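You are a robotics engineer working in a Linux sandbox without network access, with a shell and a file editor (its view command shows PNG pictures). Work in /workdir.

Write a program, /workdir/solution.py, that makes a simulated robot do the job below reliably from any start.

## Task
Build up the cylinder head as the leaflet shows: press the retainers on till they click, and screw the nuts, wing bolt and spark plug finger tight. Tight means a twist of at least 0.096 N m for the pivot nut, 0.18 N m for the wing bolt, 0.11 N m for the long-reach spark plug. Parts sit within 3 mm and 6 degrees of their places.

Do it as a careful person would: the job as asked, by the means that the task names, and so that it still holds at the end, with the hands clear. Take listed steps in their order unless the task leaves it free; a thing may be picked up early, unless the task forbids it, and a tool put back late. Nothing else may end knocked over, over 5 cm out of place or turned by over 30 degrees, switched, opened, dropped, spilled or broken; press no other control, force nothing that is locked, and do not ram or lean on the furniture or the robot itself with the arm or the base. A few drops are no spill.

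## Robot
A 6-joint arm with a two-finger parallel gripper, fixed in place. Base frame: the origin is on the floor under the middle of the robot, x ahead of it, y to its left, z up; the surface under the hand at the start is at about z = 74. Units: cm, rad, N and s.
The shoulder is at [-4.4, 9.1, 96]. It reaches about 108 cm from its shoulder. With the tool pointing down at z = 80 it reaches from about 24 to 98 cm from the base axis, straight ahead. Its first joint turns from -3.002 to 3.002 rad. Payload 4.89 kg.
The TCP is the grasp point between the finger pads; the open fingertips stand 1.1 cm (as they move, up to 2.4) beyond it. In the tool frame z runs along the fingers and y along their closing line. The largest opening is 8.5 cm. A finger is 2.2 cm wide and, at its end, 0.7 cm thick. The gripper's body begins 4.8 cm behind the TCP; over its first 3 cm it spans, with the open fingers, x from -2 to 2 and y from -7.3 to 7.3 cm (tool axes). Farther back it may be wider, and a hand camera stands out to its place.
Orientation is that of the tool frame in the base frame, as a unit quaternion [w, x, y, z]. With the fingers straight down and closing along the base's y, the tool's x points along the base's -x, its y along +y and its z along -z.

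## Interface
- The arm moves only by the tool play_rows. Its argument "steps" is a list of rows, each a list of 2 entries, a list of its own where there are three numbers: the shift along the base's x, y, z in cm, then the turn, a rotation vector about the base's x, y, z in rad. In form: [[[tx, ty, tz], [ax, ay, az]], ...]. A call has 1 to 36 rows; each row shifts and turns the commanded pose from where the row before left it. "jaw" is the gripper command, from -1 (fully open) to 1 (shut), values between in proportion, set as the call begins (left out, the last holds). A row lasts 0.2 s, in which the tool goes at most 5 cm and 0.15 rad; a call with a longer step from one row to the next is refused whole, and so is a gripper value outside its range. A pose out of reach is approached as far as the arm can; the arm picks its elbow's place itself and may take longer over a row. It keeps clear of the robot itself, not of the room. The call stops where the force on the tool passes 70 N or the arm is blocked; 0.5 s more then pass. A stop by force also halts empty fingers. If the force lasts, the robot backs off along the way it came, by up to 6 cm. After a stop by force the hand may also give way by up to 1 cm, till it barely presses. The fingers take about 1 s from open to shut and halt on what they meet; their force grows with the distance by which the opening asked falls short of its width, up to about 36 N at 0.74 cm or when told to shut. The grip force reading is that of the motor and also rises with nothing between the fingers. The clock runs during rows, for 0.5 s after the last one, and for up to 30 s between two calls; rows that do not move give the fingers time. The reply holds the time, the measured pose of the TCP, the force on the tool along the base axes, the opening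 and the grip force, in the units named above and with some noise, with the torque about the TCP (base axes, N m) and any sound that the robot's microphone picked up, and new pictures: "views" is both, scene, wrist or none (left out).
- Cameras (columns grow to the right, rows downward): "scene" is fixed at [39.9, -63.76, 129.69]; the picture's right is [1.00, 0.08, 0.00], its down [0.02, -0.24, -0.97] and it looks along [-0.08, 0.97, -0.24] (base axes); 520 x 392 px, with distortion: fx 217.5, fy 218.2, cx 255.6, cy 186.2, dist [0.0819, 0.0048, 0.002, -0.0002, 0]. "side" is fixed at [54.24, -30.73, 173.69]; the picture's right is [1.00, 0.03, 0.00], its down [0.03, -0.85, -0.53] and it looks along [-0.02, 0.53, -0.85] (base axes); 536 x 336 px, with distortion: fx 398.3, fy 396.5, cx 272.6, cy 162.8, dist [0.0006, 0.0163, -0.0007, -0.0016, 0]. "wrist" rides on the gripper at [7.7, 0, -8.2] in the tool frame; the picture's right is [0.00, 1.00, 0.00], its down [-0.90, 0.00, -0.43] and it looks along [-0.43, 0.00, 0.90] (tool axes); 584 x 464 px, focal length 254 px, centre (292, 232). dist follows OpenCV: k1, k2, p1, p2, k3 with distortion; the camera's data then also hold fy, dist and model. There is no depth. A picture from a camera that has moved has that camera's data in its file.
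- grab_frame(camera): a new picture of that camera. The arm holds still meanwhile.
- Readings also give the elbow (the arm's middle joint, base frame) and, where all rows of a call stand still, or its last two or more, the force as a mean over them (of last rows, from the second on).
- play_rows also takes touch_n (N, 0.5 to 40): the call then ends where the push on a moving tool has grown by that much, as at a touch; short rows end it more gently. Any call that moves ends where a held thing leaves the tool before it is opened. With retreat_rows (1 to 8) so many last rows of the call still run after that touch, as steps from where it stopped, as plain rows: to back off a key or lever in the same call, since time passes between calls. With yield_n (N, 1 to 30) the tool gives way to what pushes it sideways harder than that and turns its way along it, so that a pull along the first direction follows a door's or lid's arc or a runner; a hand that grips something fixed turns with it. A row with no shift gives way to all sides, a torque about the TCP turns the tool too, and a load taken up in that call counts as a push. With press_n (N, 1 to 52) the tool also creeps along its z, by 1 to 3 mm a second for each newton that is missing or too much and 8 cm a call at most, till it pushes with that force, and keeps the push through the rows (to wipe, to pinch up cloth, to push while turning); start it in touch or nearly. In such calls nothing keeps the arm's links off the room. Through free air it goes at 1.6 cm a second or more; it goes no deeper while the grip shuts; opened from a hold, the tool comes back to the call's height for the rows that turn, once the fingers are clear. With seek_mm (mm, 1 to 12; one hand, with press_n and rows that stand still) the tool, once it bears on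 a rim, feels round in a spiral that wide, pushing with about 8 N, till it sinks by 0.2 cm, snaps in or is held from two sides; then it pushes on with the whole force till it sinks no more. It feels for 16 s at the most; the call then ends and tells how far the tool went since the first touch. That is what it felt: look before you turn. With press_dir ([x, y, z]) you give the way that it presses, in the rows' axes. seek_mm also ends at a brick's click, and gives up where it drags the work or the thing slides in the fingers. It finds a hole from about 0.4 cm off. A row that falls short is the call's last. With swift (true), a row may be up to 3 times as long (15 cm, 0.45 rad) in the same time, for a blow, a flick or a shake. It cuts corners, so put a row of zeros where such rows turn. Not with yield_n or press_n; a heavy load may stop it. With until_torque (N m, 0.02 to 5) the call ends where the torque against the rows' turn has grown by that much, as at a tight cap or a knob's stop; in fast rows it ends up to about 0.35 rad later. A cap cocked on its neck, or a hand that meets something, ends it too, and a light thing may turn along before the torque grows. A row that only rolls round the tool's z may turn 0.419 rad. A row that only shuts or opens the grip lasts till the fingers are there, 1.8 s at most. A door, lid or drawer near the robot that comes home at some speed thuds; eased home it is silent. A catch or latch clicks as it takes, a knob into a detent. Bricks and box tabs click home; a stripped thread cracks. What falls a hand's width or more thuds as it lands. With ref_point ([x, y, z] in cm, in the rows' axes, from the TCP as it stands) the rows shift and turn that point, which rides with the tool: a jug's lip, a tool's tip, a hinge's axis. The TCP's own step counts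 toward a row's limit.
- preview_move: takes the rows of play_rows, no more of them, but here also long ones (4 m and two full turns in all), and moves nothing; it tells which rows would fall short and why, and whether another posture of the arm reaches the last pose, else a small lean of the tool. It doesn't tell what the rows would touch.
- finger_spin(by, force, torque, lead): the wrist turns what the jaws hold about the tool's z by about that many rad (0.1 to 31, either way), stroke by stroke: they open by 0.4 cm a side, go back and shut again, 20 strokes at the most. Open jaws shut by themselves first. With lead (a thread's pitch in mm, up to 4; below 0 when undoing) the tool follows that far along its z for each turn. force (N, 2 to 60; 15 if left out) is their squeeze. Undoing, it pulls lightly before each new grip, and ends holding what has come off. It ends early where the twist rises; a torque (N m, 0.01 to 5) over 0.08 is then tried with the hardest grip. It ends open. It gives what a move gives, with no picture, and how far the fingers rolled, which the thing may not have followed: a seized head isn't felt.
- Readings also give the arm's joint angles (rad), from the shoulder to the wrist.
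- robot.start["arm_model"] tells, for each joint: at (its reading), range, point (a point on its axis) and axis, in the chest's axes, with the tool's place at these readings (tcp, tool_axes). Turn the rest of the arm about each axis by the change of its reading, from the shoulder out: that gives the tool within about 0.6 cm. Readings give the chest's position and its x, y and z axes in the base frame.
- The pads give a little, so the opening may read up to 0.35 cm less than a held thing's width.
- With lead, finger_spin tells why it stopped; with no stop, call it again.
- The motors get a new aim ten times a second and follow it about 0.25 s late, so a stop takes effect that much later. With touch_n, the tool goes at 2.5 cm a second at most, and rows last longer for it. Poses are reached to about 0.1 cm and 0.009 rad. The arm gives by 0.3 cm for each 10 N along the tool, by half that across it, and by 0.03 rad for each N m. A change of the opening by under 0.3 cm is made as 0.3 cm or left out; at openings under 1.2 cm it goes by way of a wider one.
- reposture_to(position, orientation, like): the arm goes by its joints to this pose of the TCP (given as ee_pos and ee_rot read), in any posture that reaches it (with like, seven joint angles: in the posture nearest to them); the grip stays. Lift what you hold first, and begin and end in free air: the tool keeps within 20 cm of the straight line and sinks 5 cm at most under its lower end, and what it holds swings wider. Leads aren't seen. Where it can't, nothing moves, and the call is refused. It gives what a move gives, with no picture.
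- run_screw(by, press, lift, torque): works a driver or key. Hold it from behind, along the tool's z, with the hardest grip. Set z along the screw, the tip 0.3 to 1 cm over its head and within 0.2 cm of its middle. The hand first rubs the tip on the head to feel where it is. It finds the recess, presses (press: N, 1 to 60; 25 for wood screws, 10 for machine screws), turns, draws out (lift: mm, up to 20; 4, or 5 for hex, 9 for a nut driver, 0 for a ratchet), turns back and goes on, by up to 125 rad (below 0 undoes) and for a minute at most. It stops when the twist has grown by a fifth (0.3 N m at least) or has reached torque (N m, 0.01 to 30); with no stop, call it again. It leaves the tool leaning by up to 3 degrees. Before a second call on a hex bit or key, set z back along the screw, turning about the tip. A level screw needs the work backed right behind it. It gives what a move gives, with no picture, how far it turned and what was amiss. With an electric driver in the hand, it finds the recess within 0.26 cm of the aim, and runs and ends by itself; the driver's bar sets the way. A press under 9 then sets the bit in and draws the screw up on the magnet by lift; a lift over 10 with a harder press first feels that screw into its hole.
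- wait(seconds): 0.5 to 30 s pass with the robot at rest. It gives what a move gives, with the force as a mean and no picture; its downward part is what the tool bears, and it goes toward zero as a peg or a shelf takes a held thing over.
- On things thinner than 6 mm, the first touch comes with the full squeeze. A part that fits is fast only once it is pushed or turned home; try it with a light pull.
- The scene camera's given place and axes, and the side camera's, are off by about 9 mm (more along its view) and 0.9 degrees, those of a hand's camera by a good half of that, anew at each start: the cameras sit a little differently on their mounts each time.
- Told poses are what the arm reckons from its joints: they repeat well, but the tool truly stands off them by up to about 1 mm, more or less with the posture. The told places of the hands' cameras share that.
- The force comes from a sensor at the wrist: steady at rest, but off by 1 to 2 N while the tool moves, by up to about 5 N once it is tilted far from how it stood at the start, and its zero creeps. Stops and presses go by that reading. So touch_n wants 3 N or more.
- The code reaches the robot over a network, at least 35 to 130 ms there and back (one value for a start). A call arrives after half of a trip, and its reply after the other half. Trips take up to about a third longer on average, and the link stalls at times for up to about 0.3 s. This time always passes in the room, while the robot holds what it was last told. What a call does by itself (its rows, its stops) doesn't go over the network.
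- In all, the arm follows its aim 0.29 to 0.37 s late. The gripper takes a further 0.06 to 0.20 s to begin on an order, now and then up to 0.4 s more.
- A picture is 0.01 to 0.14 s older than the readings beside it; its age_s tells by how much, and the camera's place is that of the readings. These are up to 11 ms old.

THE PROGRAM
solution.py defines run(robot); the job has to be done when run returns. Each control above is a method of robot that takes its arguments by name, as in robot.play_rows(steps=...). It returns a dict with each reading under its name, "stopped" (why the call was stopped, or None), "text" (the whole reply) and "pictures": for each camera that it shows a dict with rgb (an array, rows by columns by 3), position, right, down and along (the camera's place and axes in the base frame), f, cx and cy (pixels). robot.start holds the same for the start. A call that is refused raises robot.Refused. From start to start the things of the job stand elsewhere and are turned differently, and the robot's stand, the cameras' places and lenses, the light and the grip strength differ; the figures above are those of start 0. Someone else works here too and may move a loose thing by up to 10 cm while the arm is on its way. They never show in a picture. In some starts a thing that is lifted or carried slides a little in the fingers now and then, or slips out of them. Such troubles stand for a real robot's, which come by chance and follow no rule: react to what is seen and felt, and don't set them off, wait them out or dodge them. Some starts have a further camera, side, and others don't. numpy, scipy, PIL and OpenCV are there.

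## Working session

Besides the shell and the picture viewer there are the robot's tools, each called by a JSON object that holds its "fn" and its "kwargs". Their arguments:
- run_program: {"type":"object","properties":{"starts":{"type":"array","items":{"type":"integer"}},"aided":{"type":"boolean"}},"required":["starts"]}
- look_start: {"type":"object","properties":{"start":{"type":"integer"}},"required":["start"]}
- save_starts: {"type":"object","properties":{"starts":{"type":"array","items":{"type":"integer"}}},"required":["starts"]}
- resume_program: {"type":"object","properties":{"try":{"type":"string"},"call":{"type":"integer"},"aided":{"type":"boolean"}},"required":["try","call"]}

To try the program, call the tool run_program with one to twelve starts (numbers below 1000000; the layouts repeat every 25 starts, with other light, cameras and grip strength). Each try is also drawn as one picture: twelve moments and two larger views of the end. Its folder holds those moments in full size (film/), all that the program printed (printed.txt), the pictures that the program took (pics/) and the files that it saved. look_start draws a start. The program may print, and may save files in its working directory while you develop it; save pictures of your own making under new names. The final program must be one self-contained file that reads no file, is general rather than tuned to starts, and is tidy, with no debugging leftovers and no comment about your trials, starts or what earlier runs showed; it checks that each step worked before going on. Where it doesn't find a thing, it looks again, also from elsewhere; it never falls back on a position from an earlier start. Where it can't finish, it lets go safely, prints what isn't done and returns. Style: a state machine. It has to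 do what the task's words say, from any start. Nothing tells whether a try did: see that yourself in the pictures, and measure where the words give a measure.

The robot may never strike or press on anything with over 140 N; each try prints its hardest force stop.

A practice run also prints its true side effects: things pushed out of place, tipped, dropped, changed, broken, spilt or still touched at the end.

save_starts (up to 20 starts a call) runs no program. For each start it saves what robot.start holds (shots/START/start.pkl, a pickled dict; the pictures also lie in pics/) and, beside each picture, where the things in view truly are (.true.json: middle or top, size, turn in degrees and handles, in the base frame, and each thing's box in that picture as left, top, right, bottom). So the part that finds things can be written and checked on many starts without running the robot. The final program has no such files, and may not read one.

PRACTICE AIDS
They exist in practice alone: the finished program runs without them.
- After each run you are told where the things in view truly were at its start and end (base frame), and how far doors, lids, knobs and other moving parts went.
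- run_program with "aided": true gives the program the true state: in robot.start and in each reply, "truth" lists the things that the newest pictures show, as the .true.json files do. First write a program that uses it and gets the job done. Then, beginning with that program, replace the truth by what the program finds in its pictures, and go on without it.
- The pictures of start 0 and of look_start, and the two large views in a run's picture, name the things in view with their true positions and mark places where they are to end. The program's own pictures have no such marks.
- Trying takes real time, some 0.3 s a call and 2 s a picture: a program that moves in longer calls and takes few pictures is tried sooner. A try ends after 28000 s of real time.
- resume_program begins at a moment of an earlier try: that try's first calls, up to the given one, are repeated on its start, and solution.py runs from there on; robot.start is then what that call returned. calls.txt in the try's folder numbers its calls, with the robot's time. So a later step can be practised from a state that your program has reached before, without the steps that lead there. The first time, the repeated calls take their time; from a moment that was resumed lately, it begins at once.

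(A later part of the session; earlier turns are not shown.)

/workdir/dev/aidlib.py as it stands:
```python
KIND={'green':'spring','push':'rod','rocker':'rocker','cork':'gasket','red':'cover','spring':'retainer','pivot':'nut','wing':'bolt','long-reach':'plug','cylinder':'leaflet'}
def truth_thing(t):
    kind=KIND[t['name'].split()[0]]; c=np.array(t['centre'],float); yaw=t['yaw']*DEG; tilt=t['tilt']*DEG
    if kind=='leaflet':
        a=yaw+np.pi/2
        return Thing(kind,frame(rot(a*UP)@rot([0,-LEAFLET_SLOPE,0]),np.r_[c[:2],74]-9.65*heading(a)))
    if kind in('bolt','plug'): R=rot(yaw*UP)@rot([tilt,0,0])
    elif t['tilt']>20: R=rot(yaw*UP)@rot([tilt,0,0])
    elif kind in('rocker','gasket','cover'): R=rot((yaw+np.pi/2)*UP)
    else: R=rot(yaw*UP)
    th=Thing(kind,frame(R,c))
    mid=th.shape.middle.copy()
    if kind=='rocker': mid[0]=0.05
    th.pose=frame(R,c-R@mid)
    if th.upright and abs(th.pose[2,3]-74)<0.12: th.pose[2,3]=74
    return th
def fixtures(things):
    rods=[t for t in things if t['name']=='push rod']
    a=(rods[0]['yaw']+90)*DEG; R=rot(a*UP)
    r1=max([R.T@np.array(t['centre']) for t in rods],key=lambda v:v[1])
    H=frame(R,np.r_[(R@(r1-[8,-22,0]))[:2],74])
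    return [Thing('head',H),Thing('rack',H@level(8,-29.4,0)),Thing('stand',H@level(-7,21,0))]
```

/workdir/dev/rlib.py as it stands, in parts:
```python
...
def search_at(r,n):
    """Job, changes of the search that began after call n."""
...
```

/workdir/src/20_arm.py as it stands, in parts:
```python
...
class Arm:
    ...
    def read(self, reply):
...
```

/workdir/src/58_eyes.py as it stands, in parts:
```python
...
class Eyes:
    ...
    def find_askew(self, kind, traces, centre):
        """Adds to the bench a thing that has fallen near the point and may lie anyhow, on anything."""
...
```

```bash
cd /workdir; cat src/20_arm.py; head -12 runs/048_start1023/log.txt | cut -c1-220; head -5 runs/048_start1023/calls.txt | cut -c1-400
```

```text
# ---------------------------------------------------------------------------------------------
# The arm
# ---------------------------------------------------------------------------------------------

MAX_OPENING = 8.5
PAD_HALF_WIDTH = 1.1
PAD_THICKNESS = 0.7
ROLL_LIMIT = 2.88
# The upper arm meets the robot's own mast if it leans farther back than this.
BACKWARD_LEAN = 8 * DEG
TOUCH = 4.0
FIRM_TOUCH = 9.0
CAMERA_PLACE = np.array([7.7, 0.0, -8.2])
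STILL = [[0.0, 0.0, 0.0], [0.0, 0.0, 0.0]]


def fingertip(opening):
    """How far the fingertips stand beyond the TCP."""
    return np.interp(opening, [0, 1, 2, 3, 4, 5, 7, 8.5],
                     [2.41, 2.45, 2.44, 2.36, 2.25, 2.10, 1.63, 1.10])


@functools.lru_cache(32)
def hand_balls(opening):
    """Balls (x, y, z, radius) in the tool frame that cover the fingers, the gripper and its camera."""
    tip, half = fingertip(opening), opening / 2
    finger = []
    for back, thickness in ((0, 0.7), (0.7, 1.1), (1.5, 1.1), (2.3, 1.2), (3.1, 1.3), (3.9, 1.7)):
        finger += [(x, half + y, tip - back, 0.0)
                   for x in np.linspace(-PAD_HALF_WIDTH, PAD_HALF_WIDTH, 5) for y in (0, thickness)]
    share = opening / MAX_OPENING
    outer = np.linspace((half + 2.5, tip - 5.1), (5.5 + 0.9 * share, -6.8 - 1.5 * share), 6)
    inner = np.linspace((0.9, half + 0.9, tip - 4.6), (1.35, 1.3, -8.2), 5)
    finger += [(x, y, z, 0.85) for y, z in outer for x in (-0.7, 0.7)]
    finger += [(side * x, y, z, 0.8) for x, y, z in inner for side in (-1, 1)]
    body = ([(0, y, -7.0, 2.3) for y in (-3.6, -1.8, 0, 1.8, 3.6)]
            + [(0, 0, z, 4.45) for z in np.arange(-9.5, -20, -2.0)]
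            + [(-3.3, y, z, 2.05) for y in (-1.8, 0, 1.8) for z in (-9.8, -11.5)]
            + [(0, y, z, 2.2) for y in (-3.8, 3.8) for z in (-13, -15.2)]
            + [(0, 0, z, 5.2) for z in (-21, -24, -27)]
            + [(8.5, 0, -9.7, 3.2), (5.5, 0, -11, 2.4)])
    return np.vstack([finger, np.multiply(finger, [1, -1, 1, 1]), body])


class Kinematics:
    """Closed-form joint angles of the arm in the posture that it starts in."""

    def __init__(self, start):
        model = start["arm_model"]
        origin, axes = np.array(start["chest position"]), np.array(start["chest axes"])
        points = origin + np.array(model["point"]) @ axes
        joint_axes = np.array(model["axis"]) @ axes
        side = joint_axes[1]

        def span(a, b):
            return np.linalg.norm(np.cross(points[a] - points[b], side))

        self.base = points[0]
        self.upper, self.fore = span(3, 1), span(4, 3)
        self.fore_offset = (points[4] - points[0]) @ side
        self.offset = (points[6] - points[0]) @ side
        self.wrist = (points[5] - points[6]) @ joint_axes[5]
        self.tool = (origin + np.array(model["tcp"]) @ axes - points[5]) @ joint_axes[6]

    def solve(self, poses):
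        """For each pose: is it well within reach, the first and last joint, and balls on the arm."""
        poses = np.asarray(poses).reshape(-1, 4, 4)
        across, along = poses[:, :3, 0], poses[:, :3, 2]
        centre = poses[:, :3, 3] - self.tool * along - self.base
        radius = np.maximum(np.hypot(centre[:, 0], centre[:, 1]), self.offset)
        first = np.arctan2(centre[:, 1], centre[:, 0]) - np.arcsin(self.offset / radius)
        out = np.stack([np.cos(first), np.sin(first), 0 * first], 1)
        side = np.cross(UP, out)
        link = unit(np.cross(side, along))
        wrist = centre + self.wrist * link
        forward, height = (wrist * out).sum(1), wrist[:, 2]
        reach = np.hypot(forward, height)
        last = np.arctan2((np.cross(link, across) * along).sum(1), (link * across).sum(1))
        cosine = (self.upper ** 2 + reach ** 2 - self.fore ** 2) / (2 * self.upper * reach)
        lean = (np.arctan2(forward, height) - np.arccos(np.clip(cosine, -1, 1)))[:, None]
        fine = ((reach < self.upper + self.fore - 0.6) & (reach > 19) & (lean[:, 0] > -BACKWARD_LEAN)
                & (abs(last) < ROLL_LIMIT) & (abs((side * along).sum(1)) < 0.9))
        elbow = self.upper * (np.sin(lean) * out + np.cos(lean) * UP) + self.fore_offset * side
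        fore_end = wrist + (self.fore_offset - self.offset) * side
        centres = [wrist, wrist + 2.5 * link, (wrist + centre) / 2, centre - 2.5 * link,
                   (wrist + fore_end) / 2, fore_end - 2 * side]
        centres += [fore_end + share * (elbow - fore_end) for share in (0, 0.15, 0.3, 0.5)]
        return fine, first, last, np.stack(centres, 1) + self.base


class Arm:
    """Plays poses as rows and keeps the newest readings."""

    def __init__(self, robot):
        self.robot = robot
        self.kinematics = Kinematics(robot.start)
        self.sounds = []
        self.read(robot.start)
        self.opening = self.width

    def read(self, reply):
        w, x, y, z = reply["ee_rot"]
        self.reply = reply
        self.pose = frame(Rotation.from_quat([x, y, z, w]).as_matrix(), reply["ee_pos"])
        self.width, self.roll = reply["width"], reply["joint angles"][-1]
        self.torque = reply["torque"][2]
        self.force = np.array(reply.get("mean force", reply["wrist_force"]))
        self.sounds += [text for text in reply.get("text", "").splitlines() if text.startswith("heard")]

    def heard(self, sound):
        return any(sound in text for text in self.sounds)

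    def call(self, rows, **options):
        """One call of play_rows. Tells whether it stopped early."""
        try:
            self.read(self.robot.play_rows(steps=rows, **options))
        except self.robot.Refused as refusal:
            raise Setback(f"a move was refused: {refusal}") from refusal
        stopped = self.reply["stopped"] or ""
        if "left the tool" in stopped:
            raise Slip("the part slipped out of the fingers")
        if "out of reach" in self.reply["text"]:
            raise Setback("a pose was out of reach")
        return bool(stopped)

    def play(self, poses, rest=0, **options):
        """Goes through the poses, one to a row. Tells whether a touch or a twist ended the move."""
        rows, aim = [], self.pose
        for pose in poses:
            shift = np.round(pose[:3, 3] - aim[:3, 3], 2)
            turn = np.round(rotvec(pose[:3, :3] @ aim[:3, :3].T), 4)
            aim = frame(rot(turn) @ aim[:3, :3], aim[:3, 3] + shift)
            rows.append([shift.tolist(), turn.tolist()])
        rows += [STILL] * rest
        for first in range(0, len(rows), 36):
            if self.call(rows[first:first + 36], **options):
                if "touch_n" not in options and "until_torque" not in options:
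                    raise Setback("the arm was stopped on its way")
                return True
        return False

    def go(self, pose, step=1.0, **options):
        return self.play(line(self.pose, pose, step), **options)

    def slide(self, shift, step=1.0, **options):
        return self.go(shifted(self.pose, shift), step, **options)

    def feel(self, pose, step=0.12, force=TOUCH):
        """Creeps toward a pose. Tells whether it touched something on the way."""
        return self.go(pose, step, touch_n=force)

    def turn(self, angle, pivot, step, **options):
        """Turns the tool clockwise about a vertical axis."""
        angles = np.linspace(0, angle, int(abs(angle) / step) + 2)[1:]
        return self.play([turned(self.pose, -part * UP, pivot) for part in angles], **options)

    def rest(self, rows=3, **options):
        self.call([STILL] * rows, **options)

    def jaw(self, opening):
        """The gripper command for an opening."""
        self.opening = float(np.clip(opening, 0, MAX_OPENING))
        return 1 - 2 * self.opening / MAX_OPENING

    def set_jaws(self, opening):
        """Opens or shuts the fingers and waits till they stand still."""
        self.rest(1, jaw=self.jaw(opening))
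        for _ in range(4):
            before = self.width
            if abs(before - self.opening) < 0.12:
                return
            self.rest(1)
            if abs(self.width - before) < 0.06:
                return

    def twist(self, readings):
        """The torque about the vertical, at rest."""
        values = []
        for _ in range(readings):
            self.rest(1)
            values.append(self.torque)
        return np.mean(values)

    def picture(self):
        self.rest(1, views="wrist")
        return self.reply["pictures"]["wrist"]
== orient #0 spring cpu 1 rss 103
    #1 t1 n1 {'views': 'wrist'} p(43.40,-10.73,107.41) w8.51 f(-0.03,0.01,0.00) tq0.00 r-0.63  
    #2 t1 n6 {'jaw': -1.0} p(43.40,-10.73,107.41) w8.51 f(-0.03,0.01,0.00) tq0.00 r-0.63  
NOTE orient(spring): a move was refused: row 1 steps farther than a row can; nothing moved
== recover #2 spring cpu 1 rss 125
    #3 t2 n1 {'jaw': -1.0} p(43.40,-10.73,107.41) w8.51 f(-0.01,0.00,0.01) tq0.00 r-0.63  
    #4 t5 n13  p(50.21,-12.38,112.45) w8.51 f(-0.10,-0.50,-0.30) tq0.03 r-0.57  
== orient #4 spring cpu 1 rss 125
    #5 t6 n1 {'views': 'wrist'} p(50.21,-12.38,112.45) w8.51 f(0.10,-0.39,-0.30) tq0.02 r-0.57  
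    #6 t8 n5 {'jaw': -1.0} p(53.40,-13.21,112.42) w8.51 f(0.00,-0.20,0.30) tq0.03 r-0.30  
    #7 t9 n1 {'views': 'wrist'} p(53.40,-13.20,112.42) w8.51 f(0.00,-0.16,0.20) tq0.02 r-0.31  
    #8 t13 n14 {'jaw': -1.0} p(69.84,-4.72,112.40) w8.51 f(0.70,-0.10,-0.10) tq0.03 r-1.09  
1 0.9 s play_rows
2 2.0 s play_rows
3 5.4 s play_rows
4 6.3 s play_rows
5 8.2 s play_rows
```

```bash
cd /workdir; cat src/57_change.py; sed -n '/def search/,/def lose/p' src/60_job.py; grep -n "^==\|NOTE" runs/048_start1032/log.txt | tail -8; cat dev/fall_test.py | head -40
```

```text
class Change:
    """Where a view differs from one taken before from the same place, apart from things that are
    known to have moved, and the view with no edges elsewhere."""

    def __init__(self, before, stock, view, bench):
        ground = [(x, y, 25) for x in (-9, 9) for y in (-9, 9)]
        mapping = cv2.getPerspectiveTransform(*(each.project(apply(view.pose, ground)).astype(np.float32)
                                                for each in (before, view)))
        old = cv2.warpPerspective(before.colour, mapping, tuple(view.size), borderMode=cv2.BORDER_REPLICATE)
        old *= np.median(view.colour[..., 0]) / np.median(old[..., 0])
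        excess = np.maximum(view.colour - cv2.dilate(old, None), cv2.erode(old, None) - view.colour).clip(0)
        moved = [thing for these, those in ((stock, bench.things), (bench.things, stock)) for thing in these
                 if not any(other.kind == thing.kind and np.linalg.norm(other.middle - thing.middle) < 0.7
                            for other in those)]
        self.valid = view.open_area(moved)
        differs = (np.linalg.norm(excess, axis=2) > 6 + 2 * view.noise).astype(np.uint8)
        differs = cv2.morphologyEx(differs, cv2.MORPH_CLOSE, np.ones((7, 7), np.uint8))
        self.mask = cv2.dilate(differs, None) * self.valid
        self.view = copy.copy(view)
        self.view.field = view.field * cv2.dilate(self.mask, None)[..., None]


class Silhouette:
    """Where a view shows the colour of a part that is much more colourful than all round it."""

    def __init__(self, view, kind):
        logs = np.log(view.rgb + 4.0)
        hue = logs[..., ::2] - logs[..., 1:2] - view.usual[:2] - TINTS[kind][:2]
        self.view, self.valid = view, view.open_area()
        self.mask = cv2.medianBlur((np.linalg.norm(hue, axis=2) < 0.35).astype(np.uint8), 5) * self.valid


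def batches(array, size=4000):
    """The array in pieces that are small enough to work on at once."""
    return [array[first:first + size] for first in range(0, len(array), size)]


def marked_space(traces, bench, corner, cell, counts):
    """A grid of cells, true where most of the views that see the cell show a change or a silhouette."""
    def marked(points):
        shown, seen = np.zeros((2, len(points)))
        for trace in traces:
            pixels = trace.view.project(points)
            sees = sample(trace.valid, pixels) > 0
            for thing in bench.things:
                sees[sees] = ~thing.hides(points[sees], trace.view.pose[:3, 3])
            shown, seen = shown + sees * sample(trace.mask, pixels), seen + sees
        return (shown > 0.6 * seen + 0.5) & (bench.distance(points, bench.unseen, 1.0) > -0.4)

    cells = corner + cell * np.indices(counts, np.float32).reshape(3, -1).T
    votes = np.concatenate([sum(sample(trace.mask, trace.view.project(batch)) for trace in traces)
                            for batch in batches(cells)])
    space = np.zeros(len(cells), bool)
    for index in batches(np.flatnonzero(votes >= 2)):
        space[index] = marked(cells[index])
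    return space.reshape(counts)


def poses_filling(kind, space, corner, cell, count):
    """Poses, of any orientation, in which a thing lies as far as can be inside the true cells."""
    random = np.random.default_rng(0)
    shape, apart = SHAPES[kind], distance_transform_edt(~space) * cell
    points = random.uniform(-shape.radius, shape.radius, (200000, 3)) + shape.middle
    points = points[shape.distance(points) < 0][:60] - shape.middle

    def fill(turns, middles, blur):
        places = (points @ turns.transpose(0, 2, 1) + middles[:, None] - corner) / cell
        index = np.clip(np.round(places), 0, np.array(space.shape) - 1).astype(int)
        return (1 / (1 + (apart[tuple(index.T)] / blur) ** 2)).mean(0) - (places[..., 2] < -1).mean(1)

    turns = Rotation.random(20000, random).as_matrix()
    turns[::2] = (Rotation.from_rotvec(random.uniform(0, FULL, (10000, 1)) * UP).as_matrix()
                  @ random.choice([rest[:3, :3] for rest, _ in RESTS[kind]], 10000))
    middles = (corner + cell * random.choice(np.argwhere(space), 20000)
               - np.einsum("nij,nj->ni", turns, random.choice(points, 20000)))
    results = []
    for k in np.argsort(-fill(turns, middles, 0.2 * shape.radius))[:3 * count]:
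        turn, middle = turns[k], middles[k]
        for spread in np.geomspace(0.25, 0.03, 8):
            steps = np.vstack([np.zeros(6), random.normal(0, spread, (150, 6))])
            trials = Rotation.from_rotvec(steps[:, :3]).as_matrix() @ turn, middle + 0.6 * shape.radius * steps[:, 3:]
            scores = fill(*trials, 0.2 + spread * shape.radius)
            turn, middle = (each[scores.argmax()] for each in trials)
        results.append((scores.max(), frame(turn, middle - turn @ shape.middle)))
    return [pose for _, pose in sorted(results, key=lambda result: -result[0])[:count]]
    def search(self):
        """Looks over the work area for what is missing. A lost part may lie on anything, so for it
        earlier pictures are taken again to see what has changed; the cover shows by its colour."""
        bench, eyes, kind = self.bench, self.eyes, self.steps[0].kind
        centre, half = apply(bench.head.pose, WORK_AREA[0]), WORK_AREA[1]
        spot, record, self.resume = self.lost, self.bench_record + self.head_record, State.CHOOSE
        if spot is None:
            spots = SURVEY_SPOTS + HEAD_SPOTS + OUTER_SPOTS * (self.setbacks > 1)
            views = self.tour(bench.head.pose @ level(*(3 * heading(2.4 * self.setbacks))), spots)
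            half += 18 * (self.setbacks > 1)
        else:
            views = self.look_from_all(before.tool for before, _ in record
                                       if self.planner.clearance([before.tool], MAX_OPENING)[0] > 1)
        eyes.review(views)
        known, self.lost = bench.all(kind), None
        if spot is not None:
            self.take_stock([other for other in self.missing() if other != kind], views, centre, half)
        if spot is not None and kind != "cover":
            changes = [Change(*min(record, key=lambda entry: abs(entry[0].tool - view.tool).sum()), view, bench)
                       for view in views]
            eyes.find_askew(kind, changes, spot)
        self.take_stock(self.missing(), views, centre, half)
        if kind == "cover" and not bench.loose(kind):
            point = bench.head.middle if spot is None else spot
            views = self.circle(np.r_[point[:2], bench.table + OVERVIEW_HEIGHT], 16)
            eyes.find_askew(kind, [Silhouette(view, kind) for view in views], point)
        found = [thing for thing in bench.all(kind) if thing not in known]
        if found:
            self.part = found[0]
            return State.EXAMINE
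        if spot is None and not bench.loose(kind):
            raise Setback(f"the {NAMES[kind]} was not found")
        return State.CHOOSE if spot is None else State.SEARCH

    def examine(self):
        """Looks at a part from all round to see how it lies."""
        part, point = self.part, self.part.middle
        self.resume = State.CHOOSE
        if part.upright and part.kind in SHAFTS and not part.askew:
            return State.LOOK
        views = self.circle(self.over(part), 7)
        if self.eyes.identify(part, views) < 0.28:
            self.bench.mirages.append(point)
            return self.lose(point)
        self.views = views
        return State.FETCH

    def lose(self, point):
279:== choose #209 rod cpu 48 rss 355
280:== look #209 rod cpu 48 rss 355
284:== fetch #211 rod cpu 48 rss 355
296:NOTE fetch(rod): the part slipped out of the fingers
297:== recover #219 rod cpu 48 rss 355
298:== recover #219 rod cpu 48 rss 355
301:== search #221 rod cpu 48 rss 355
302:NOTE search rod
# offline planning from fallen poses: fall_test.py layout n [kinds]
exec(open('dev/plan_test.py').read().split("if __name__")[0])
rng=np.random.default_rng(int(sys.argv[1]))
FL=frame(rot([np.pi,0,0]))
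def down(kind,p): return shifted(p,-apply(p,np.vstack(SHAPES[kind].corners))[:,2].min()*UP)
POSES={'spring':[lying('spring')],'retainer':[lying('retainer'),down('retainer',FL)],'nut':[lying('nut'),lying('nut',30*DEG)],'rod':[lying('rod')],'rocker':[lying('rocker',90*DEG),lying('rocker',-90*DEG),overturned('rocker')],'gasket':[level(0,0,0)],'cover':[lying('cover'),lying('cover',90*DEG),down('cover',FL)],'bolt':[lying('bolt',90*DEG)],'plug':[lying('plug')]}
J=setup(int(sys.argv[1])); b=J.bench; done=set()
while J.steps:
    st=J.steps[0]; J.choose(); p=J.part
    if st.kind not in done and (len(sys.argv)<4 or st.kind in sys.argv[3]):
      for pi,rest in enumerate(POSES[st.kind]):
        res=collections.Counter(); t0=time.time()
        for k in range(int(sys.argv[2])):
            while True:
                p.pose=b.head.pose@level(rng.uniform(-25,15),rng.uniform(-30,20),0,rng.uniform(0,7))@rest
                if b.distance(apply(p.pose,p.points()),[p]).min()>0.1: break
            hist=[]; at=apply(inverse(b.head.pose),p.middle)[:2].round(0)
            for k in range(4):
                try: J.plan()
                except Setback as e: hist.append('NONE%s'%at); break
                g=J.grasp; held=inverse(g.pose)@p.pose
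                pose=J.planner.placements(p,g,held,J.place)[0]
                J.arm.pose=shifted(g.pose,4*UP); J.arm.width=g.hold.width; goal=shifted(pose,(J.place.clear+HOVER)*UP)@inverse(held)
                try: J.planner.route(goal,g.hold.width,[p],apply(held,p.points()))
                except Setback: hist.append('NOROUTE')
                hist.append('%s(h%d %.0f/%.0f)'%(J.place.name[0],HOLDS[p.kind].index(g.hold),np.degrees(np.arccos(-g.pose[2,2])),np.degrees(np.arccos(-goal[2,2]))))
                p.pose=pose if J.place.name!='table' else shifted(pose,-LET_GO*UP)
                if J.place.name=='seat': break
            res['>'.join(hist).replace('s(h0 0/0)','S').replace('s(h1 0/0)','S')]+=1
        print(st.kind,pi,'%.0fs'%(time.time()-t0),dict(res),flush=True)
    done.add(st.kind); p.pose=b.head.pose@level(*st.at,st.ends); p.fitted=True; J.steps.pop(0)
```

```bash
cd /workdir; cat > dev/t5.py <<'E'
exec(open('dev/rlib.py').read())
import resource,cProfile,pstats
r,n=sys.argv[1],int(sys.argv[2]); kind=sys.argv[3]
J,ch=search_at(r,n)
print(len(ch),[t.kind for t in J.bench.things], resource.getrusage(0).ru_maxrss//1024)
t0=time.time()
p=cProfile.Profile(); p.enable()
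J.eyes.find_askew(kind,ch,np.array(eval(sys.argv[4]),float))
p.disable(); print(time.time()-t0, resource.getrusage(0).ru_maxrss//1024, J.bench.things[-1].kind,J.bench.things[-1].middle)
pstats.Stats(p).sort_stats('cumtime').print_stats(8)
E
sed -n 284,304p runs/048_start1032/log.txt | cut -c1-200; python dev/t5.py 048_start1032 221 rod "(78.1,40.7,83)" | cut -c1-160
```

```text
== fetch #211 rod cpu 48 rss 355
PLAN rod -> seat hold 0 tilt 0 open 2.2 cost 0.0 cpu 0.1
    #212 t582 n6 {'jaw': 0.48235294117647054} p(78.04,40.65,90.12) w2.18 f(-0.70,-0.30,0.10) tq0.01 r-0.17  
    #213 t583 n1 {'views': 'wrist'} p(78.04,40.65,90.13) w2.18 f(-0.54,-0.37,0.30) tq0.02 r-0.17  
CONF rod True like 0.56 moved(0.01,-0.00,0.00) err (-0.05,-0.09,0.04) tilt 0/0
PLAN rod -> seat hold 0 tilt 0 open 2.2 cost 0.0 cpu 0.1
    #214 t585 n4 {'jaw': 0.48235294117647054} p(78.07,40.65,90.13) w2.18 f(-0.30,-0.40,0.00) tq0.01 r-0.17  
    #215 t588 n10 {'touch_n': 4.0} p(78.11,40.61,86.11) w2.18 f(0.30,-0.60,-0.40) tq0.02 r-0.17  
    #216 t590 n7 {'touch_n': 4.0} p(78.11,40.63,85.17) w2.18 f(-0.30,-0.60,0.50) tq0.02 r-0.17  
    #217 t591 n1 {'jaw': 1.0} p(78.10,40.62,85.20) w0.61 f(0.14,-0.24,0.78) tq0.02 r-0.17  
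    #218 t592 n1  p(78.10,40.62,85.20) w0.61 f(0.24,-0.14,1.24) tq0.02 r-0.17  
    #219 t594 n8 {'touch_n': 15} p(78.10,40.63,88.12) w0.00 f(0.30,0.00,-1.20) tq0.01 r-0.17 stopped in row 7: the held thing left the too 
NOTE fetch(rod): the part slipped out of the fingers
== recover #219 rod cpu 48 rss 355
== recover #219 rod cpu 48 rss 355
    #220 t595 n1 {'jaw': 0.8117647058823529} p(78.10,40.63,88.14) w0.82 f(0.08,-0.27,-0.94) tq0.00 r-0.17  
    #221 t597 n8  p(78.07,40.61,93.09) w0.82 f(0.00,-0.60,-0.50) tq0.00 r-0.17  
== search #221 rod cpu 48 rss 355
NOTE search rod
    #222 t602 n15 {'jaw': -1.0} p(30.83,52.02,94.68) w8.53 f(0.40,-0.80,-0.60) tq0.02 r0.10  
    #223 t603 n1 {'views': 'wrist'} p(30.86,52.02,94.67) w8.53 f(0.43,-0.84,-0.42) tq0.02 r0.10  
21 ['leaflet', 'gasket', 'cover', 'head', 'rack', 'stand', 'rod', 'spring', 'spring', 'nut', 'bolt', 'nut', 'rocker', 'plug', 'retainer', 'rocker', 'retainer'] 
5.516556978225708 544 retainer [57.36 53.72 86.64]
         3123874 function calls (3123864 primitive calls) in 5.516 seconds

   Ordered by: cumulative time
   List reduced from 235 to 8 due to restriction <8>

   ncalls  tottime  percall  cumtime  percall filename:lineno(function)
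        1    0.001    0.001    5.516    5.516 src/58_eyes.py:116(find_askew)
       24    0.000    0.000    2.329    0.097 src/58_eyes.py:75(home_in)
       24    0.001    0.000    2.329    0.097 src/58_eyes.py:57(settle)
       24    0.024    0.001    2.328    0.097 src/50_vision.py:195(fit)
        1    0.039    0.039    2.127    2.127 src/57_change.py:40(marked_space)
      216    0.003    0.000    2.002    0.009 src/50_vision.py:182(outlines)
     1200    0.126    0.000    1.999    0.002 src/50_vision.py:124(__init__)
    15057    0.735    0.000    1.328    0.000 src/50_vision.py:95(project)
```

```bash
cd /workdir; for r in 046_start1002 046_start1013; do tail -3 runs/$r/log.txt | cut -c1-150; grep "^==" runs/$r/log.txt | tail -1; done; ulimit -a; cat /sys/fs/cgroup/memory.max /sys/fs/cgroup/memory.events 2>/dev/null; grep -h "^left" runs/04[6-8]*/printed.txt | cut -c1-40
```

```text
IDENT #274 0.00  err (-1.48,-6.39,-0.06) tilt 0/0
== search #274 rocker cpu 57
NOTE search rocker
== search #274 rocker cpu 57
    #246 t694 n8  p(61.74,56.58,85.19) w0.81 f(-0.30,0.40,-0.80) tq0.00 r-1.41  
== search #246 rocker cpu 50
NOTE search rocker
== search #246 rocker cpu 50
real-time non-blocking time  (microseconds, -R) unlimited
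core file size              (blocks, -c) 0
data seg size               (kbytes, -d) unlimited
scheduling priority                 (-e) 0
file size                   (blocks, -f) unlimited
pending signals                     (-i) 15873
max locked memory           (kbytes, -l) 8192
max memory size             (kbytes, -m) unlimited
open files                          (-n) 20000
pipe size                (512 bytes, -p) 8
POSIX message queues         (bytes, -q) 819200
real-time priority                  (-r) 0
stack size                  (kbytes, -s) 8192
cpu time                   (seconds, -t) unlimited
max user processes                  (-u) 15873
virtual memory              (kbytes, -v) unlimited
file locks                          (-x) unlimited
left 0 calls 929 cpu 137 | #196 fetch(ro
left 0 calls 1023 cpu 151 | bolt/seat 53
left 0 calls 762 cpu 89 | 
left 0 calls 834 cpu 85 | 
left 0 calls 809 cpu 95 | #121 fetch(ret
left 0 calls 761 cpu 80 | 
left 0 calls 780 cpu 90 | 
left 0 calls 728 cpu 85 | 
left 0 calls 895 cpu 121 | #99 put(sprin
left 0 calls 803 cpu 97 | #96 fetch(spri
left 0 calls 283 cpu 50 rss 439 | 
left 0 calls 378 cpu 62 rss 573 | #72 fe
left 0 calls 740 cpu 95 rss 560 | 
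left 0 calls 795 cpu 100 rss 512 | 
left 0 calls 1271 cpu 206 rss 612 | #125
left 4 calls 672 cpu 107 rss 474 | #502 
left 0 calls 716 cpu 87 rss 431 | 
left 0 calls 966 cpu 161 rss 728 | #152 
left 0 calls 788 cpu 107 rss 382 | 
left 0 calls 861 cpu 115 rss 562 | #2 or
left 0 calls 770 cpu 105 rss 386 | 
left 0 calls 805 cpu 136 rss 648 | #51 s
left 0 calls 931 cpu 135 rss 394 | #2 or
```

```bash
cd /workdir; sed -n 1,165p src/50_vision.py; cat src/55_search.py; grep "^== " runs/048_start1020/log.txt | awk '{print $2,$NF}' | uniq -f1 | head -20
```

```text
# ---------------------------------------------------------------------------------------------
# Seeing
# ---------------------------------------------------------------------------------------------

# Brightness and two colour differences; the latter count for more, as shadows leave them alone.
OPPONENT = np.array([[1 / 3, 1 / 3, 1 / 3], [1.0, -1.0, 0.0], [0.35, 0.35, -0.7]], np.float32)


def gripper(opening):
    """The gripper's shape in the tool frame. It hides things; only its pads' edges are looked for."""
    tip, half = fingertip(opening), opening / 2
    spread = opening / MAX_OPENING

    def strip(depth, y0, y1):
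        return oblong(depth, (y1 - y0) / 2) + (0, (y0 + y1) / 2)

    face = np.vstack([oblong(1.1, 1.875, 0.5)[:8], oblong(1.1, 1.875)[2:]])
    solids = [prism(oblong(3.9, 5.5, 2), -9, -5.6, role="plain")]
    for yaw in (0, np.pi):
        finger = [prism(face, -half - 0.74, -half - 0.04, (0, tip - 1.875)).moved(ON_EDGE),
                  Solid(strip(0.9, half + 0.75, half + 1.9), strip(0.8, half + 0.75, half + 1.4),
                        tip - 3.8, tip - 0.7, "plain"),
                  Solid(strip(2.0, 0.4 + spread, 6.6), strip(1.5, half + 0.3, half + 2.8),
                        -6.5, tip - 4.2, "plain")]
        solids += [solid.moved(level(0, 0, 0, yaw)) for solid in finger]
    return Shape(solids)


def sample(image, pixels):
    """The image's values at any array of pixel positions."""
    flat = np.asarray(pixels, np.float32).reshape(-1, 2)
    padded = np.vstack([flat, np.zeros((-len(flat) % 512 + 512, 2), np.float32)]).reshape(-1, 512, 2)
    values = cv2.remap(image, padded, None, cv2.INTER_LINEAR)
    return values.reshape(-1, *image.shape[2:])[:len(flat)].reshape(*np.shape(pixels)[:-1], *image.shape[2:])


def edge_field(colour, noise):
    """At each pixel the edge's direction, doubled, as a vector that is near 1 long on a clear edge."""
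    gx, gy = (cv2.Sobel(colour, cv2.CV_32F, *order, scale=1 / 8) for order in ((1, 0), (0, 1)))
    xx, yy, xy = (gx * gx).sum(2), (gy * gy).sum(2), (gx * gy).sum(2)
    return np.dstack([xx - yy, 2 * xy]) / (xx + yy + noise ** 2)[..., None]


def doubled(normals):
    return np.stack([normals[..., 0] ** 2 - normals[..., 1] ** 2, 2 * normals[..., 0] * normals[..., 1]], -1)


def log_colour(colours):
    red, green, blue = np.log(colours.reshape(-1, 3) + 4.0).T
    return np.median([red - green, blue - green, (red + green + blue) / 3], 1)


class Camera:
    """How the wrist camera sits: as told, and how far it truly stands off that."""

    def __init__(self):
        self.offset = np.zeros(6)
        self.mounts = []

    def correction(self, offset=None):
        offset = self.offset if offset is None else offset
        return frame(rot(offset[3:]), offset[:3])

    @property
    def mount(self):
        mean = np.mean(self.mounts, 0)
        return frame(Rotation.from_matrix(mean[:3, :3]).as_matrix(), mean[:3, 3])


class View:
    """A picture of the wrist camera."""

    def __init__(self, camera, picture, tool, opening):
        axes = np.array([picture["right"], picture["down"], picture["along"]]).T
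        self.camera = camera
        self.told = frame(Rotation.from_matrix(axes).as_matrix(), picture["position"])
        camera.mounts.append(inverse(tool) @ self.told)
        self.tool = self.told @ inverse(camera.mount)
        self.gripper = Thing("gripper", self.tool, gripper(opening))
        self.rgb = np.ascontiguousarray(picture["rgb"], np.uint8)
        self.size = np.array(self.rgb.shape[1::-1])
        self.focal, self.centre = picture["f"], np.array([picture["cx"], picture["cy"]]) - 0.5
        self.colour = cv2.GaussianBlur(cv2.transform(self.rgb.astype(np.float32), OPPONENT), (0, 0), 0.8)
        slope = np.linalg.norm(np.diff(self.colour[:self.size[1] // 2], axis=1), axis=2)
        self.noise = np.float32(2.5 * np.median(slope))
        self.field = edge_field(self.colour, self.noise)
        self.usual = log_colour(self.rgb[:self.size[1] // 2:4, ::4])

    @property
    def pose(self):
        return self.told @ self.camera.correction()

    def project(self, points, pose=None):
        local = apply(inverse(self.pose if pose is None else pose), points)
        return self.centre + self.focal * local[..., :2] / np.maximum(local[..., 2:], 0.5)

    def inside(self, pixels, margin=4):
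        return ((pixels > margin) & (pixels < self.size - margin)).all(-1)

    def open_area(self, things=(), margin=5):
        """1 at the pixels that neither the gripper nor one of the things covers. The head's base
        plate counts as open, for parts may lie on it."""
        area = np.ones(self.rgb.shape[:2], np.uint8)
        for thing in [self.gripper, *things]:
            for corners in thing.shape.corners[thing.kind == "head":]:
                hull = cv2.convexHull(self.project(apply(thing.pose, corners)).astype(np.int32))
                cv2.fillConvexPoly(area, hull, 0)
        return cv2.erode(area, np.ones((margin, margin), np.uint8))

    def features(self):
        """Rays to the picture's distinct spots, and their descriptors."""
        sift = cv2.SIFT_create(1200, contrastThreshold=0.008, enable_precise_upscale=True)
        spots, descriptors = sift.detectAndCompute(cv2.cvtColor(self.rgb, cv2.COLOR_RGB2GRAY),
                                                   self.open_area(margin=21))
        pixels = np.array([spot.pt for spot in spots]).reshape(-1, 2)
        return unit(np.c_[(pixels - self.centre) / self.focal, np.ones(len(pixels))]), descriptors


class Outline:
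    """The edge points of a thing that one view should show, with their normals in the picture."""

    def __init__(self, thing, view, others):
        eye = view.pose[:3, 3]
        shown = thing.shape.outline(apply(inverse(thing.pose), eye))
        points = apply(thing.pose, thing.shape.edges[shown, 0])
        pixels = view.project(points)
        along = view.project(points + 0.01 * thing.shape.edges[shown, 1] @ thing.pose[:3, :3].T) - pixels
        length = 100 * np.linalg.norm(along, axis=1) * np.linalg.norm(points - eye, axis=1) / view.focal
        keep = view.inside(pixels) & (length > 0.3)
        sight = unit(eye - thing.middle)
        for other in [view.gripper, *others]:
            aside = np.linalg.norm(np.cross(other.middle - thing.middle, sight))
            if other is not thing and keep.any() and aside < other.shape.radius + thing.shape.radius:
                keep[keep] = ~other.hides(points[keep], eye)
        self.view, self.index = view, shown[keep]
        self.share = keep.mean() if len(keep) else 0.0
        self.points, self.weights = thing.shape.edges[self.index, 0], np.minimum(length[keep], 1)
        self.normals = unit(along[keep])[:, ::-1] * (1, -1)

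    def agreement(self, poses):
        """For each pose of the thing, how well each point lies on an edge of its direction."""
        pixels = self.view.project(apply_each(poses, self.points))
        return (sample(self.view.field, pixels) * doubled(self.normals)).sum(-1)

    def nearest_edges(self, pose, reach):
        """For each point the place along its normal where the picture has an edge, and its weight."""
        pixels = self.view.project(apply(pose, self.points))
        steps = np.arange(-reach - 1, reach + 1.01, 0.5)
        across = pixels[:, None] + steps[:, None] * self.normals[:, None]
        sideways = (self.normals[:, ::-1] * (1, -1))[:, None]
        profile = sum(sample(self.view.colour, across + k * sideways) for k in (-1, 0, 1)) / 3
        slope = np.linalg.norm(profile[:, 2:] - profile[:, :-2], axis=2)
        middle = slope[:, 1:-1]
        peaks = np.where((middle >= slope[:, :-2]) & (middle >= slope[:, 2:]), middle, 0)
        merit = peaks / (peaks + 2 * self.view.noise) * np.exp(-0.5 * (steps[2:-2] / reach) ** 2)
        best, rows = merit.argmax(1), np.arange(len(pixels))
        before, peak, after = (slope[rows, best + k] for k in range(3))
        offset = steps[best + 2] + 0.25 * (before - after) / np.minimum(before - 2 * peak + after, -1e-6)
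        strength = peaks[rows, best] ** 2
        return ((pixels * self.normals).sum(1) + np.where(strength > 0, offset, 0),
                strength / (strength + (2 * self.view.noise) ** 2))




class Chart:
    """The views' edges laid onto level planes over a square of the table, to search things on."""

    def __init__(self, views, table, centre, half, cell, known=()):
        self.table, self.cell = table, cell
        self.count = fft.next_fast_len(int(2 * half / cell))
        self.corner = np.asarray(centre[:2]) - cell * self.count / 2
        self.views = [(view, view.open_area(known).astype(np.float32)) for view in views]
        self.spectra = {}

    def spectrum(self, height):
        if height not in self.spectra:
            total = np.zeros((self.count, self.count, 2), np.float32)
            weights = np.full((self.count, self.count), 0.02, np.float32)
            steps = self.cell * np.arange(self.count, dtype=np.float32)
            for view, area in self.views:
                back = inverse(view.pose)
                origin = apply(back, [*self.corner, self.table + height])
                plane = np.c_[back[:3, :2] * self.cell, origin]
                lens = np.array([[view.focal, 0, view.centre[0]], [0, view.focal, view.centre[1]], [0, 0, 1]])
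                colour, shown = (cv2.warpPerspective(image, lens @ plane, weights.shape,
                                                     flags=cv2.INTER_LINEAR | cv2.WARP_INVERSE_MAP)
                                 for image in (view.colour, area))
                x, y, z = (view.pose[:3, 3] - [*self.corner, self.table + height]).astype(np.float32)
                squared = (steps - x) ** 2 + (steps[:, None] - y) ** 2 + z ** 2
                weight = cv2.erode(shown, None) * (z ** 2 / squared) ** 2 * (900 / squared)
                weight *= origin[2] + back[2, 0] * steps + back[2, 1] * steps[:, None] > 1
                total += weight[..., None] * edge_field(colour, view.noise * view.focal * self.cell / np.sqrt(squared))
                weights += weight
            field = cv2.GaussianBlur(total / weights[..., None], (0, 0), 0.6)
            self.spectra[height] = fft.fft2(field[..., 0] + 1j * field[..., 1])
        return self.spectra[height]

    def search(self, kind, rest, period, count, within=np.inf):
        """The likeliest poses of a thing that rests so, turned any way about the vertical, with its
        middle within some distance of the chart's."""
        shape = SHAPES[kind]
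        rest = shifted(rest, -apply(rest, shape.middle) * [1, 1, 0])
        edges = shape.edges[shape.outline(apply(inverse(rest), 500 * UP))]
        points, directions = apply(rest, edges[:, 0]), edges[:, 1] @ rest[:3, :3].T
        grade = 1.5 * self.cell
        heights = np.round(np.round(points[:, 2] / grade) * grade, 2)
        useful = np.hypot(directions[:, 0], directions[:, 1]) > 0.5
        layers = sorted(set(heights), key=lambda height: -(useful & (heights == height)).sum())[:3]
        useful &= np.isin(heights, layers)
        places = (points[:, 0] + 1j * points[:, 1]) / self.cell
        phases = -np.exp(2j * np.arctan2(directions[:, 1], directions[:, 0])) / useful.sum()
        best = np.zeros((self.count, self.count), np.float32)
        yaws = np.zeros_like(best)
        turns = max(1, int(period * abs(places).max() / 2))
        for yaw in np.arange(turns) * period / turns:
            product = 0
            for height in layers:
                chosen = useful & (heights == height)
                cells = np.round(places[chosen] * np.exp(1j * yaw))
                kernel = np.zeros(best.shape, np.complex64)
                np.add.at(kernel, (cells.imag.astype(int), cells.real.astype(int)), phases[chosen] * np.exp(2j * yaw))
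                product = product + self.spectrum(height) * fft.fft2(kernel).conj()
            match = fft.ifft2(product).real
            yaws[match > best] = yaw
            np.maximum(best, match, out=best)
        best *= self.cell * np.hypot(*np.indices(best.shape) - self.count / 2) < within
        reach = int(0.9 / self.cell) * 2 + 3
        rows, columns = np.nonzero((best == cv2.dilate(best, np.ones((reach, reach)))) & (best > 0.1))
        order = np.argsort(-best[rows, columns])[:count]
        return [level(*(self.corner + self.cell * np.array([column, row])), self.table, yaws[row, column]) @ rest
                for row, column in zip(rows[order], columns[order])]


# How things rest, each with the turn after which it looks the same: first as they are laid out,
# then as they may lie after a fall.
RESTS = {
    "head": [(STANDING, FULL)],
    "rack": [(STANDING, FULL)],
    "leaflet": [(frame(rot([0, -LEAFLET_SLOPE, 0])), FULL)],
    "cover": [(STANDING, np.pi), (overturned("cover"), np.pi),
              (lying("cover"), FULL), (lying("cover", 90 * DEG), FULL)],
    "gasket": [(level(0, 0, STAND_HEIGHT), np.pi), (STANDING, np.pi)],
    "spring": [(STANDING, 0), (lying("spring"), np.pi)],
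    "retainer": [(STANDING, 0), (overturned("retainer"), 0), (lying("retainer"), FULL)],
    "nut": [(STANDING, 60 * DEG), (lying("nut"), np.pi)],
    "rocker": [(STANDING, FULL), (overturned("rocker"), FULL),
               (lying("rocker", 90 * DEG), FULL), (lying("rocker", -90 * DEG), FULL)],
    "rod": [(lying("rod"), np.pi)],
    "bolt": [(lying("bolt", 90 * DEG), FULL), (lying("bolt", 90 * DEG, 0.65), FULL)],
    "plug": [(lying("plug"), FULL), (lying("plug", lift=0.65), FULL)],
}
# Each thing's colour against the bench's: the logarithms of red over green, of blue over green,
# and of the brightness.
STEEL = (-0.1, 0.12, 0.0)
TINTS = {
    "head": (-0.11, 0.14, -0.2), "rack": (-0.29, 0.41, -0.1), "leaflet": (-0.15, 0.18, 0.5),
    "cover": (0.71, 0.12, -0.4), "gasket": (0.2, -0.11, -0.2), "spring": (-0.38, -0.16, -0.3),
    "retainer": (0.02, 0.07, -0.75), "rocker": (0.02, -0.22, -0.2), "nut": STEEL, "rod": STEEL,
    "bolt": STEEL, "plug": STEEL,
}


def tint(thing, seen):
    """The thing's colour just inside its edges, against the picture's usual colour."""
    tints = []
    for outline in seen:
        point, _, first, second = thing.shape.edges[outline.index].transpose(1, 0, 2)
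        inner = np.vstack([point + 0.22 * way for way in (-unit(first + second), unit(first - second))])
        inner = inner[thing.shape.contains(inner)]
        if len(inner):
            view = outline.view
            colours = sample(view.rgb, view.project(apply(thing.pose, inner)))
            tints.append(log_colour(colours) - view.usual)
    return np.median(tints, 0) if tints else np.full(3, 9.0)
orient 103
survey 189
choose 431
```

```bash
cd /workdir; W=170 dev/story.sh 048_start1019 | sed -n '/gasket/,$p' | head -70; cat dev/story.sh dev/lg.sh
```

```text
NOTE check(gasket): cover gasket does not sit right | PLAN gasket -> table hold 0 tilt 0 cost 3.5 | PLAN gasket -> table hold 0 tilt 0 cost 3.4 | NOTE fetch(gasket): fingers met something beside cover gasket | IDENT #521 0.8  err (-0.0,-0.0,-0.2) tilt 0/5 | PLAN gasket -> table hold 0 tilt 0 cost 3.5 | NOTE fetch(gasket): fingers met something beside cover gasket | IDENT #536 0.8  err (-0.1,-0.0,-0.1) tilt 0/5 | PLAN gasket -> table hold 1 tilt 0 cost 4.3 | INS gasket table 4 d(-0.0,-0.0,-0.1) | IDENT #559 0.8  err (-0.1,-0.1,-0.0) tilt 0/0 | NOTE fetch(gasket): cover gasket cannot be taken where it is | IDENT #569 0.8  err (-0.1,-0.1,-0.1) tilt 0/0 | NOTE fetch(gasket): cover gasket cannot be taken where it is | IDENT #579 0.8  err (-0.1,-0.1,-0.1) tilt 0/0 | NOTE fetch(gasket): cover gasket cannot be taken where it is | IDENT #589 0.8  err (-0.1,-0.1,-0.1) tilt 0/0 | NOTE fetch(gasket): cover gasket cannot be taken where it is | IDENT #599 0.8  err (-0.1,-0.1,-0.1) tilt 0/0 | NOTE fetch(gasket): cover gasket cannot be taken where it is | IDENT #609 0.8  err (-0.1,-0.1,-0.1) tilt 0/0 | NOTE fetch(gasket): cover gasket cannot be taken where it is | IDENT #619 0.8  err (-0.1,-0.1,-0.1) tilt 0/0 | NOTE fetch(gasket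): cover gasket cannot be taken where it is | IDENT #629 0.8  err (-0.1,-0.1,-0.1) tilt 0/0 | NOTE fetch(gasket): cover gasket cannot be taken where it is | IDENT #639 0.8  err (-0.1,-0.1,-0.1) tilt 0/0 | NOTE fetch(gasket): cover gasket cannot be taken where it is | IDENT #649 0.8  err (-0.1,-0.1,-0.1) tilt 0/0 | NOTE fetch(gasket): cover gasket cannot be taken where it is | IDENT #659 0.8  err (-0.1,-0.1,-0.1) tilt 0/0 | NOTE fetch(gasket): cover gasket cannot be taken where it is | IDENT #669 0.8  err (-0.1,-0.1,-0.1) tilt 0/0 | NOTE fetch(gasket): cover gasket cannot be taken where it is | 
#!/bin/bash
# story.sh run... : the events round drops and setbacks
for r in "$@"; do echo "--- $r"; awk '/^(DROP|NOTE)/{on=1} on&&/^(DROP|NOTE|STOCK|PLAN|INS |GIVEUP|INSP|CONF .* False|ASKEW|IDENT|Traceback|.*Error)/{print} /^INSP/{on=0}' /workdir/runs/*$r/log.txt | grep -v "heard: thud\|NOTE search" | sed 's/ cpu [0-9.]*//; s/ open [0-9.]*//; s/ MISSING//; s/ rot(.*//; s/ calls//; s/\(\.[0-9]\)[0-9]/\1/g; s/the //g' | uniq | cut -c1-${W:-110} | tr '\n' '|' | sed 's/|DROP/\nDROP/g; s/|/ | /g'; echo; done
#!/bin/bash
# lg.sh run from to [width] : log lines between two calls
awk -v a=$2 -v b=$3 '/^    #/{n=substr($1,2)+0} n>=a&&n<=b' /workdir/runs/*$1/log.txt | sed "s/^    //; s/'//g; s/stopped in row/STOP/; s/touch_n: 4.0/T/; s/{views: wrist}/V/; s/{jaw: \(-\?[0-9]\.[0-9]\)[0-9]*}/J\1/" | cut -c1-${4:-150}
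```

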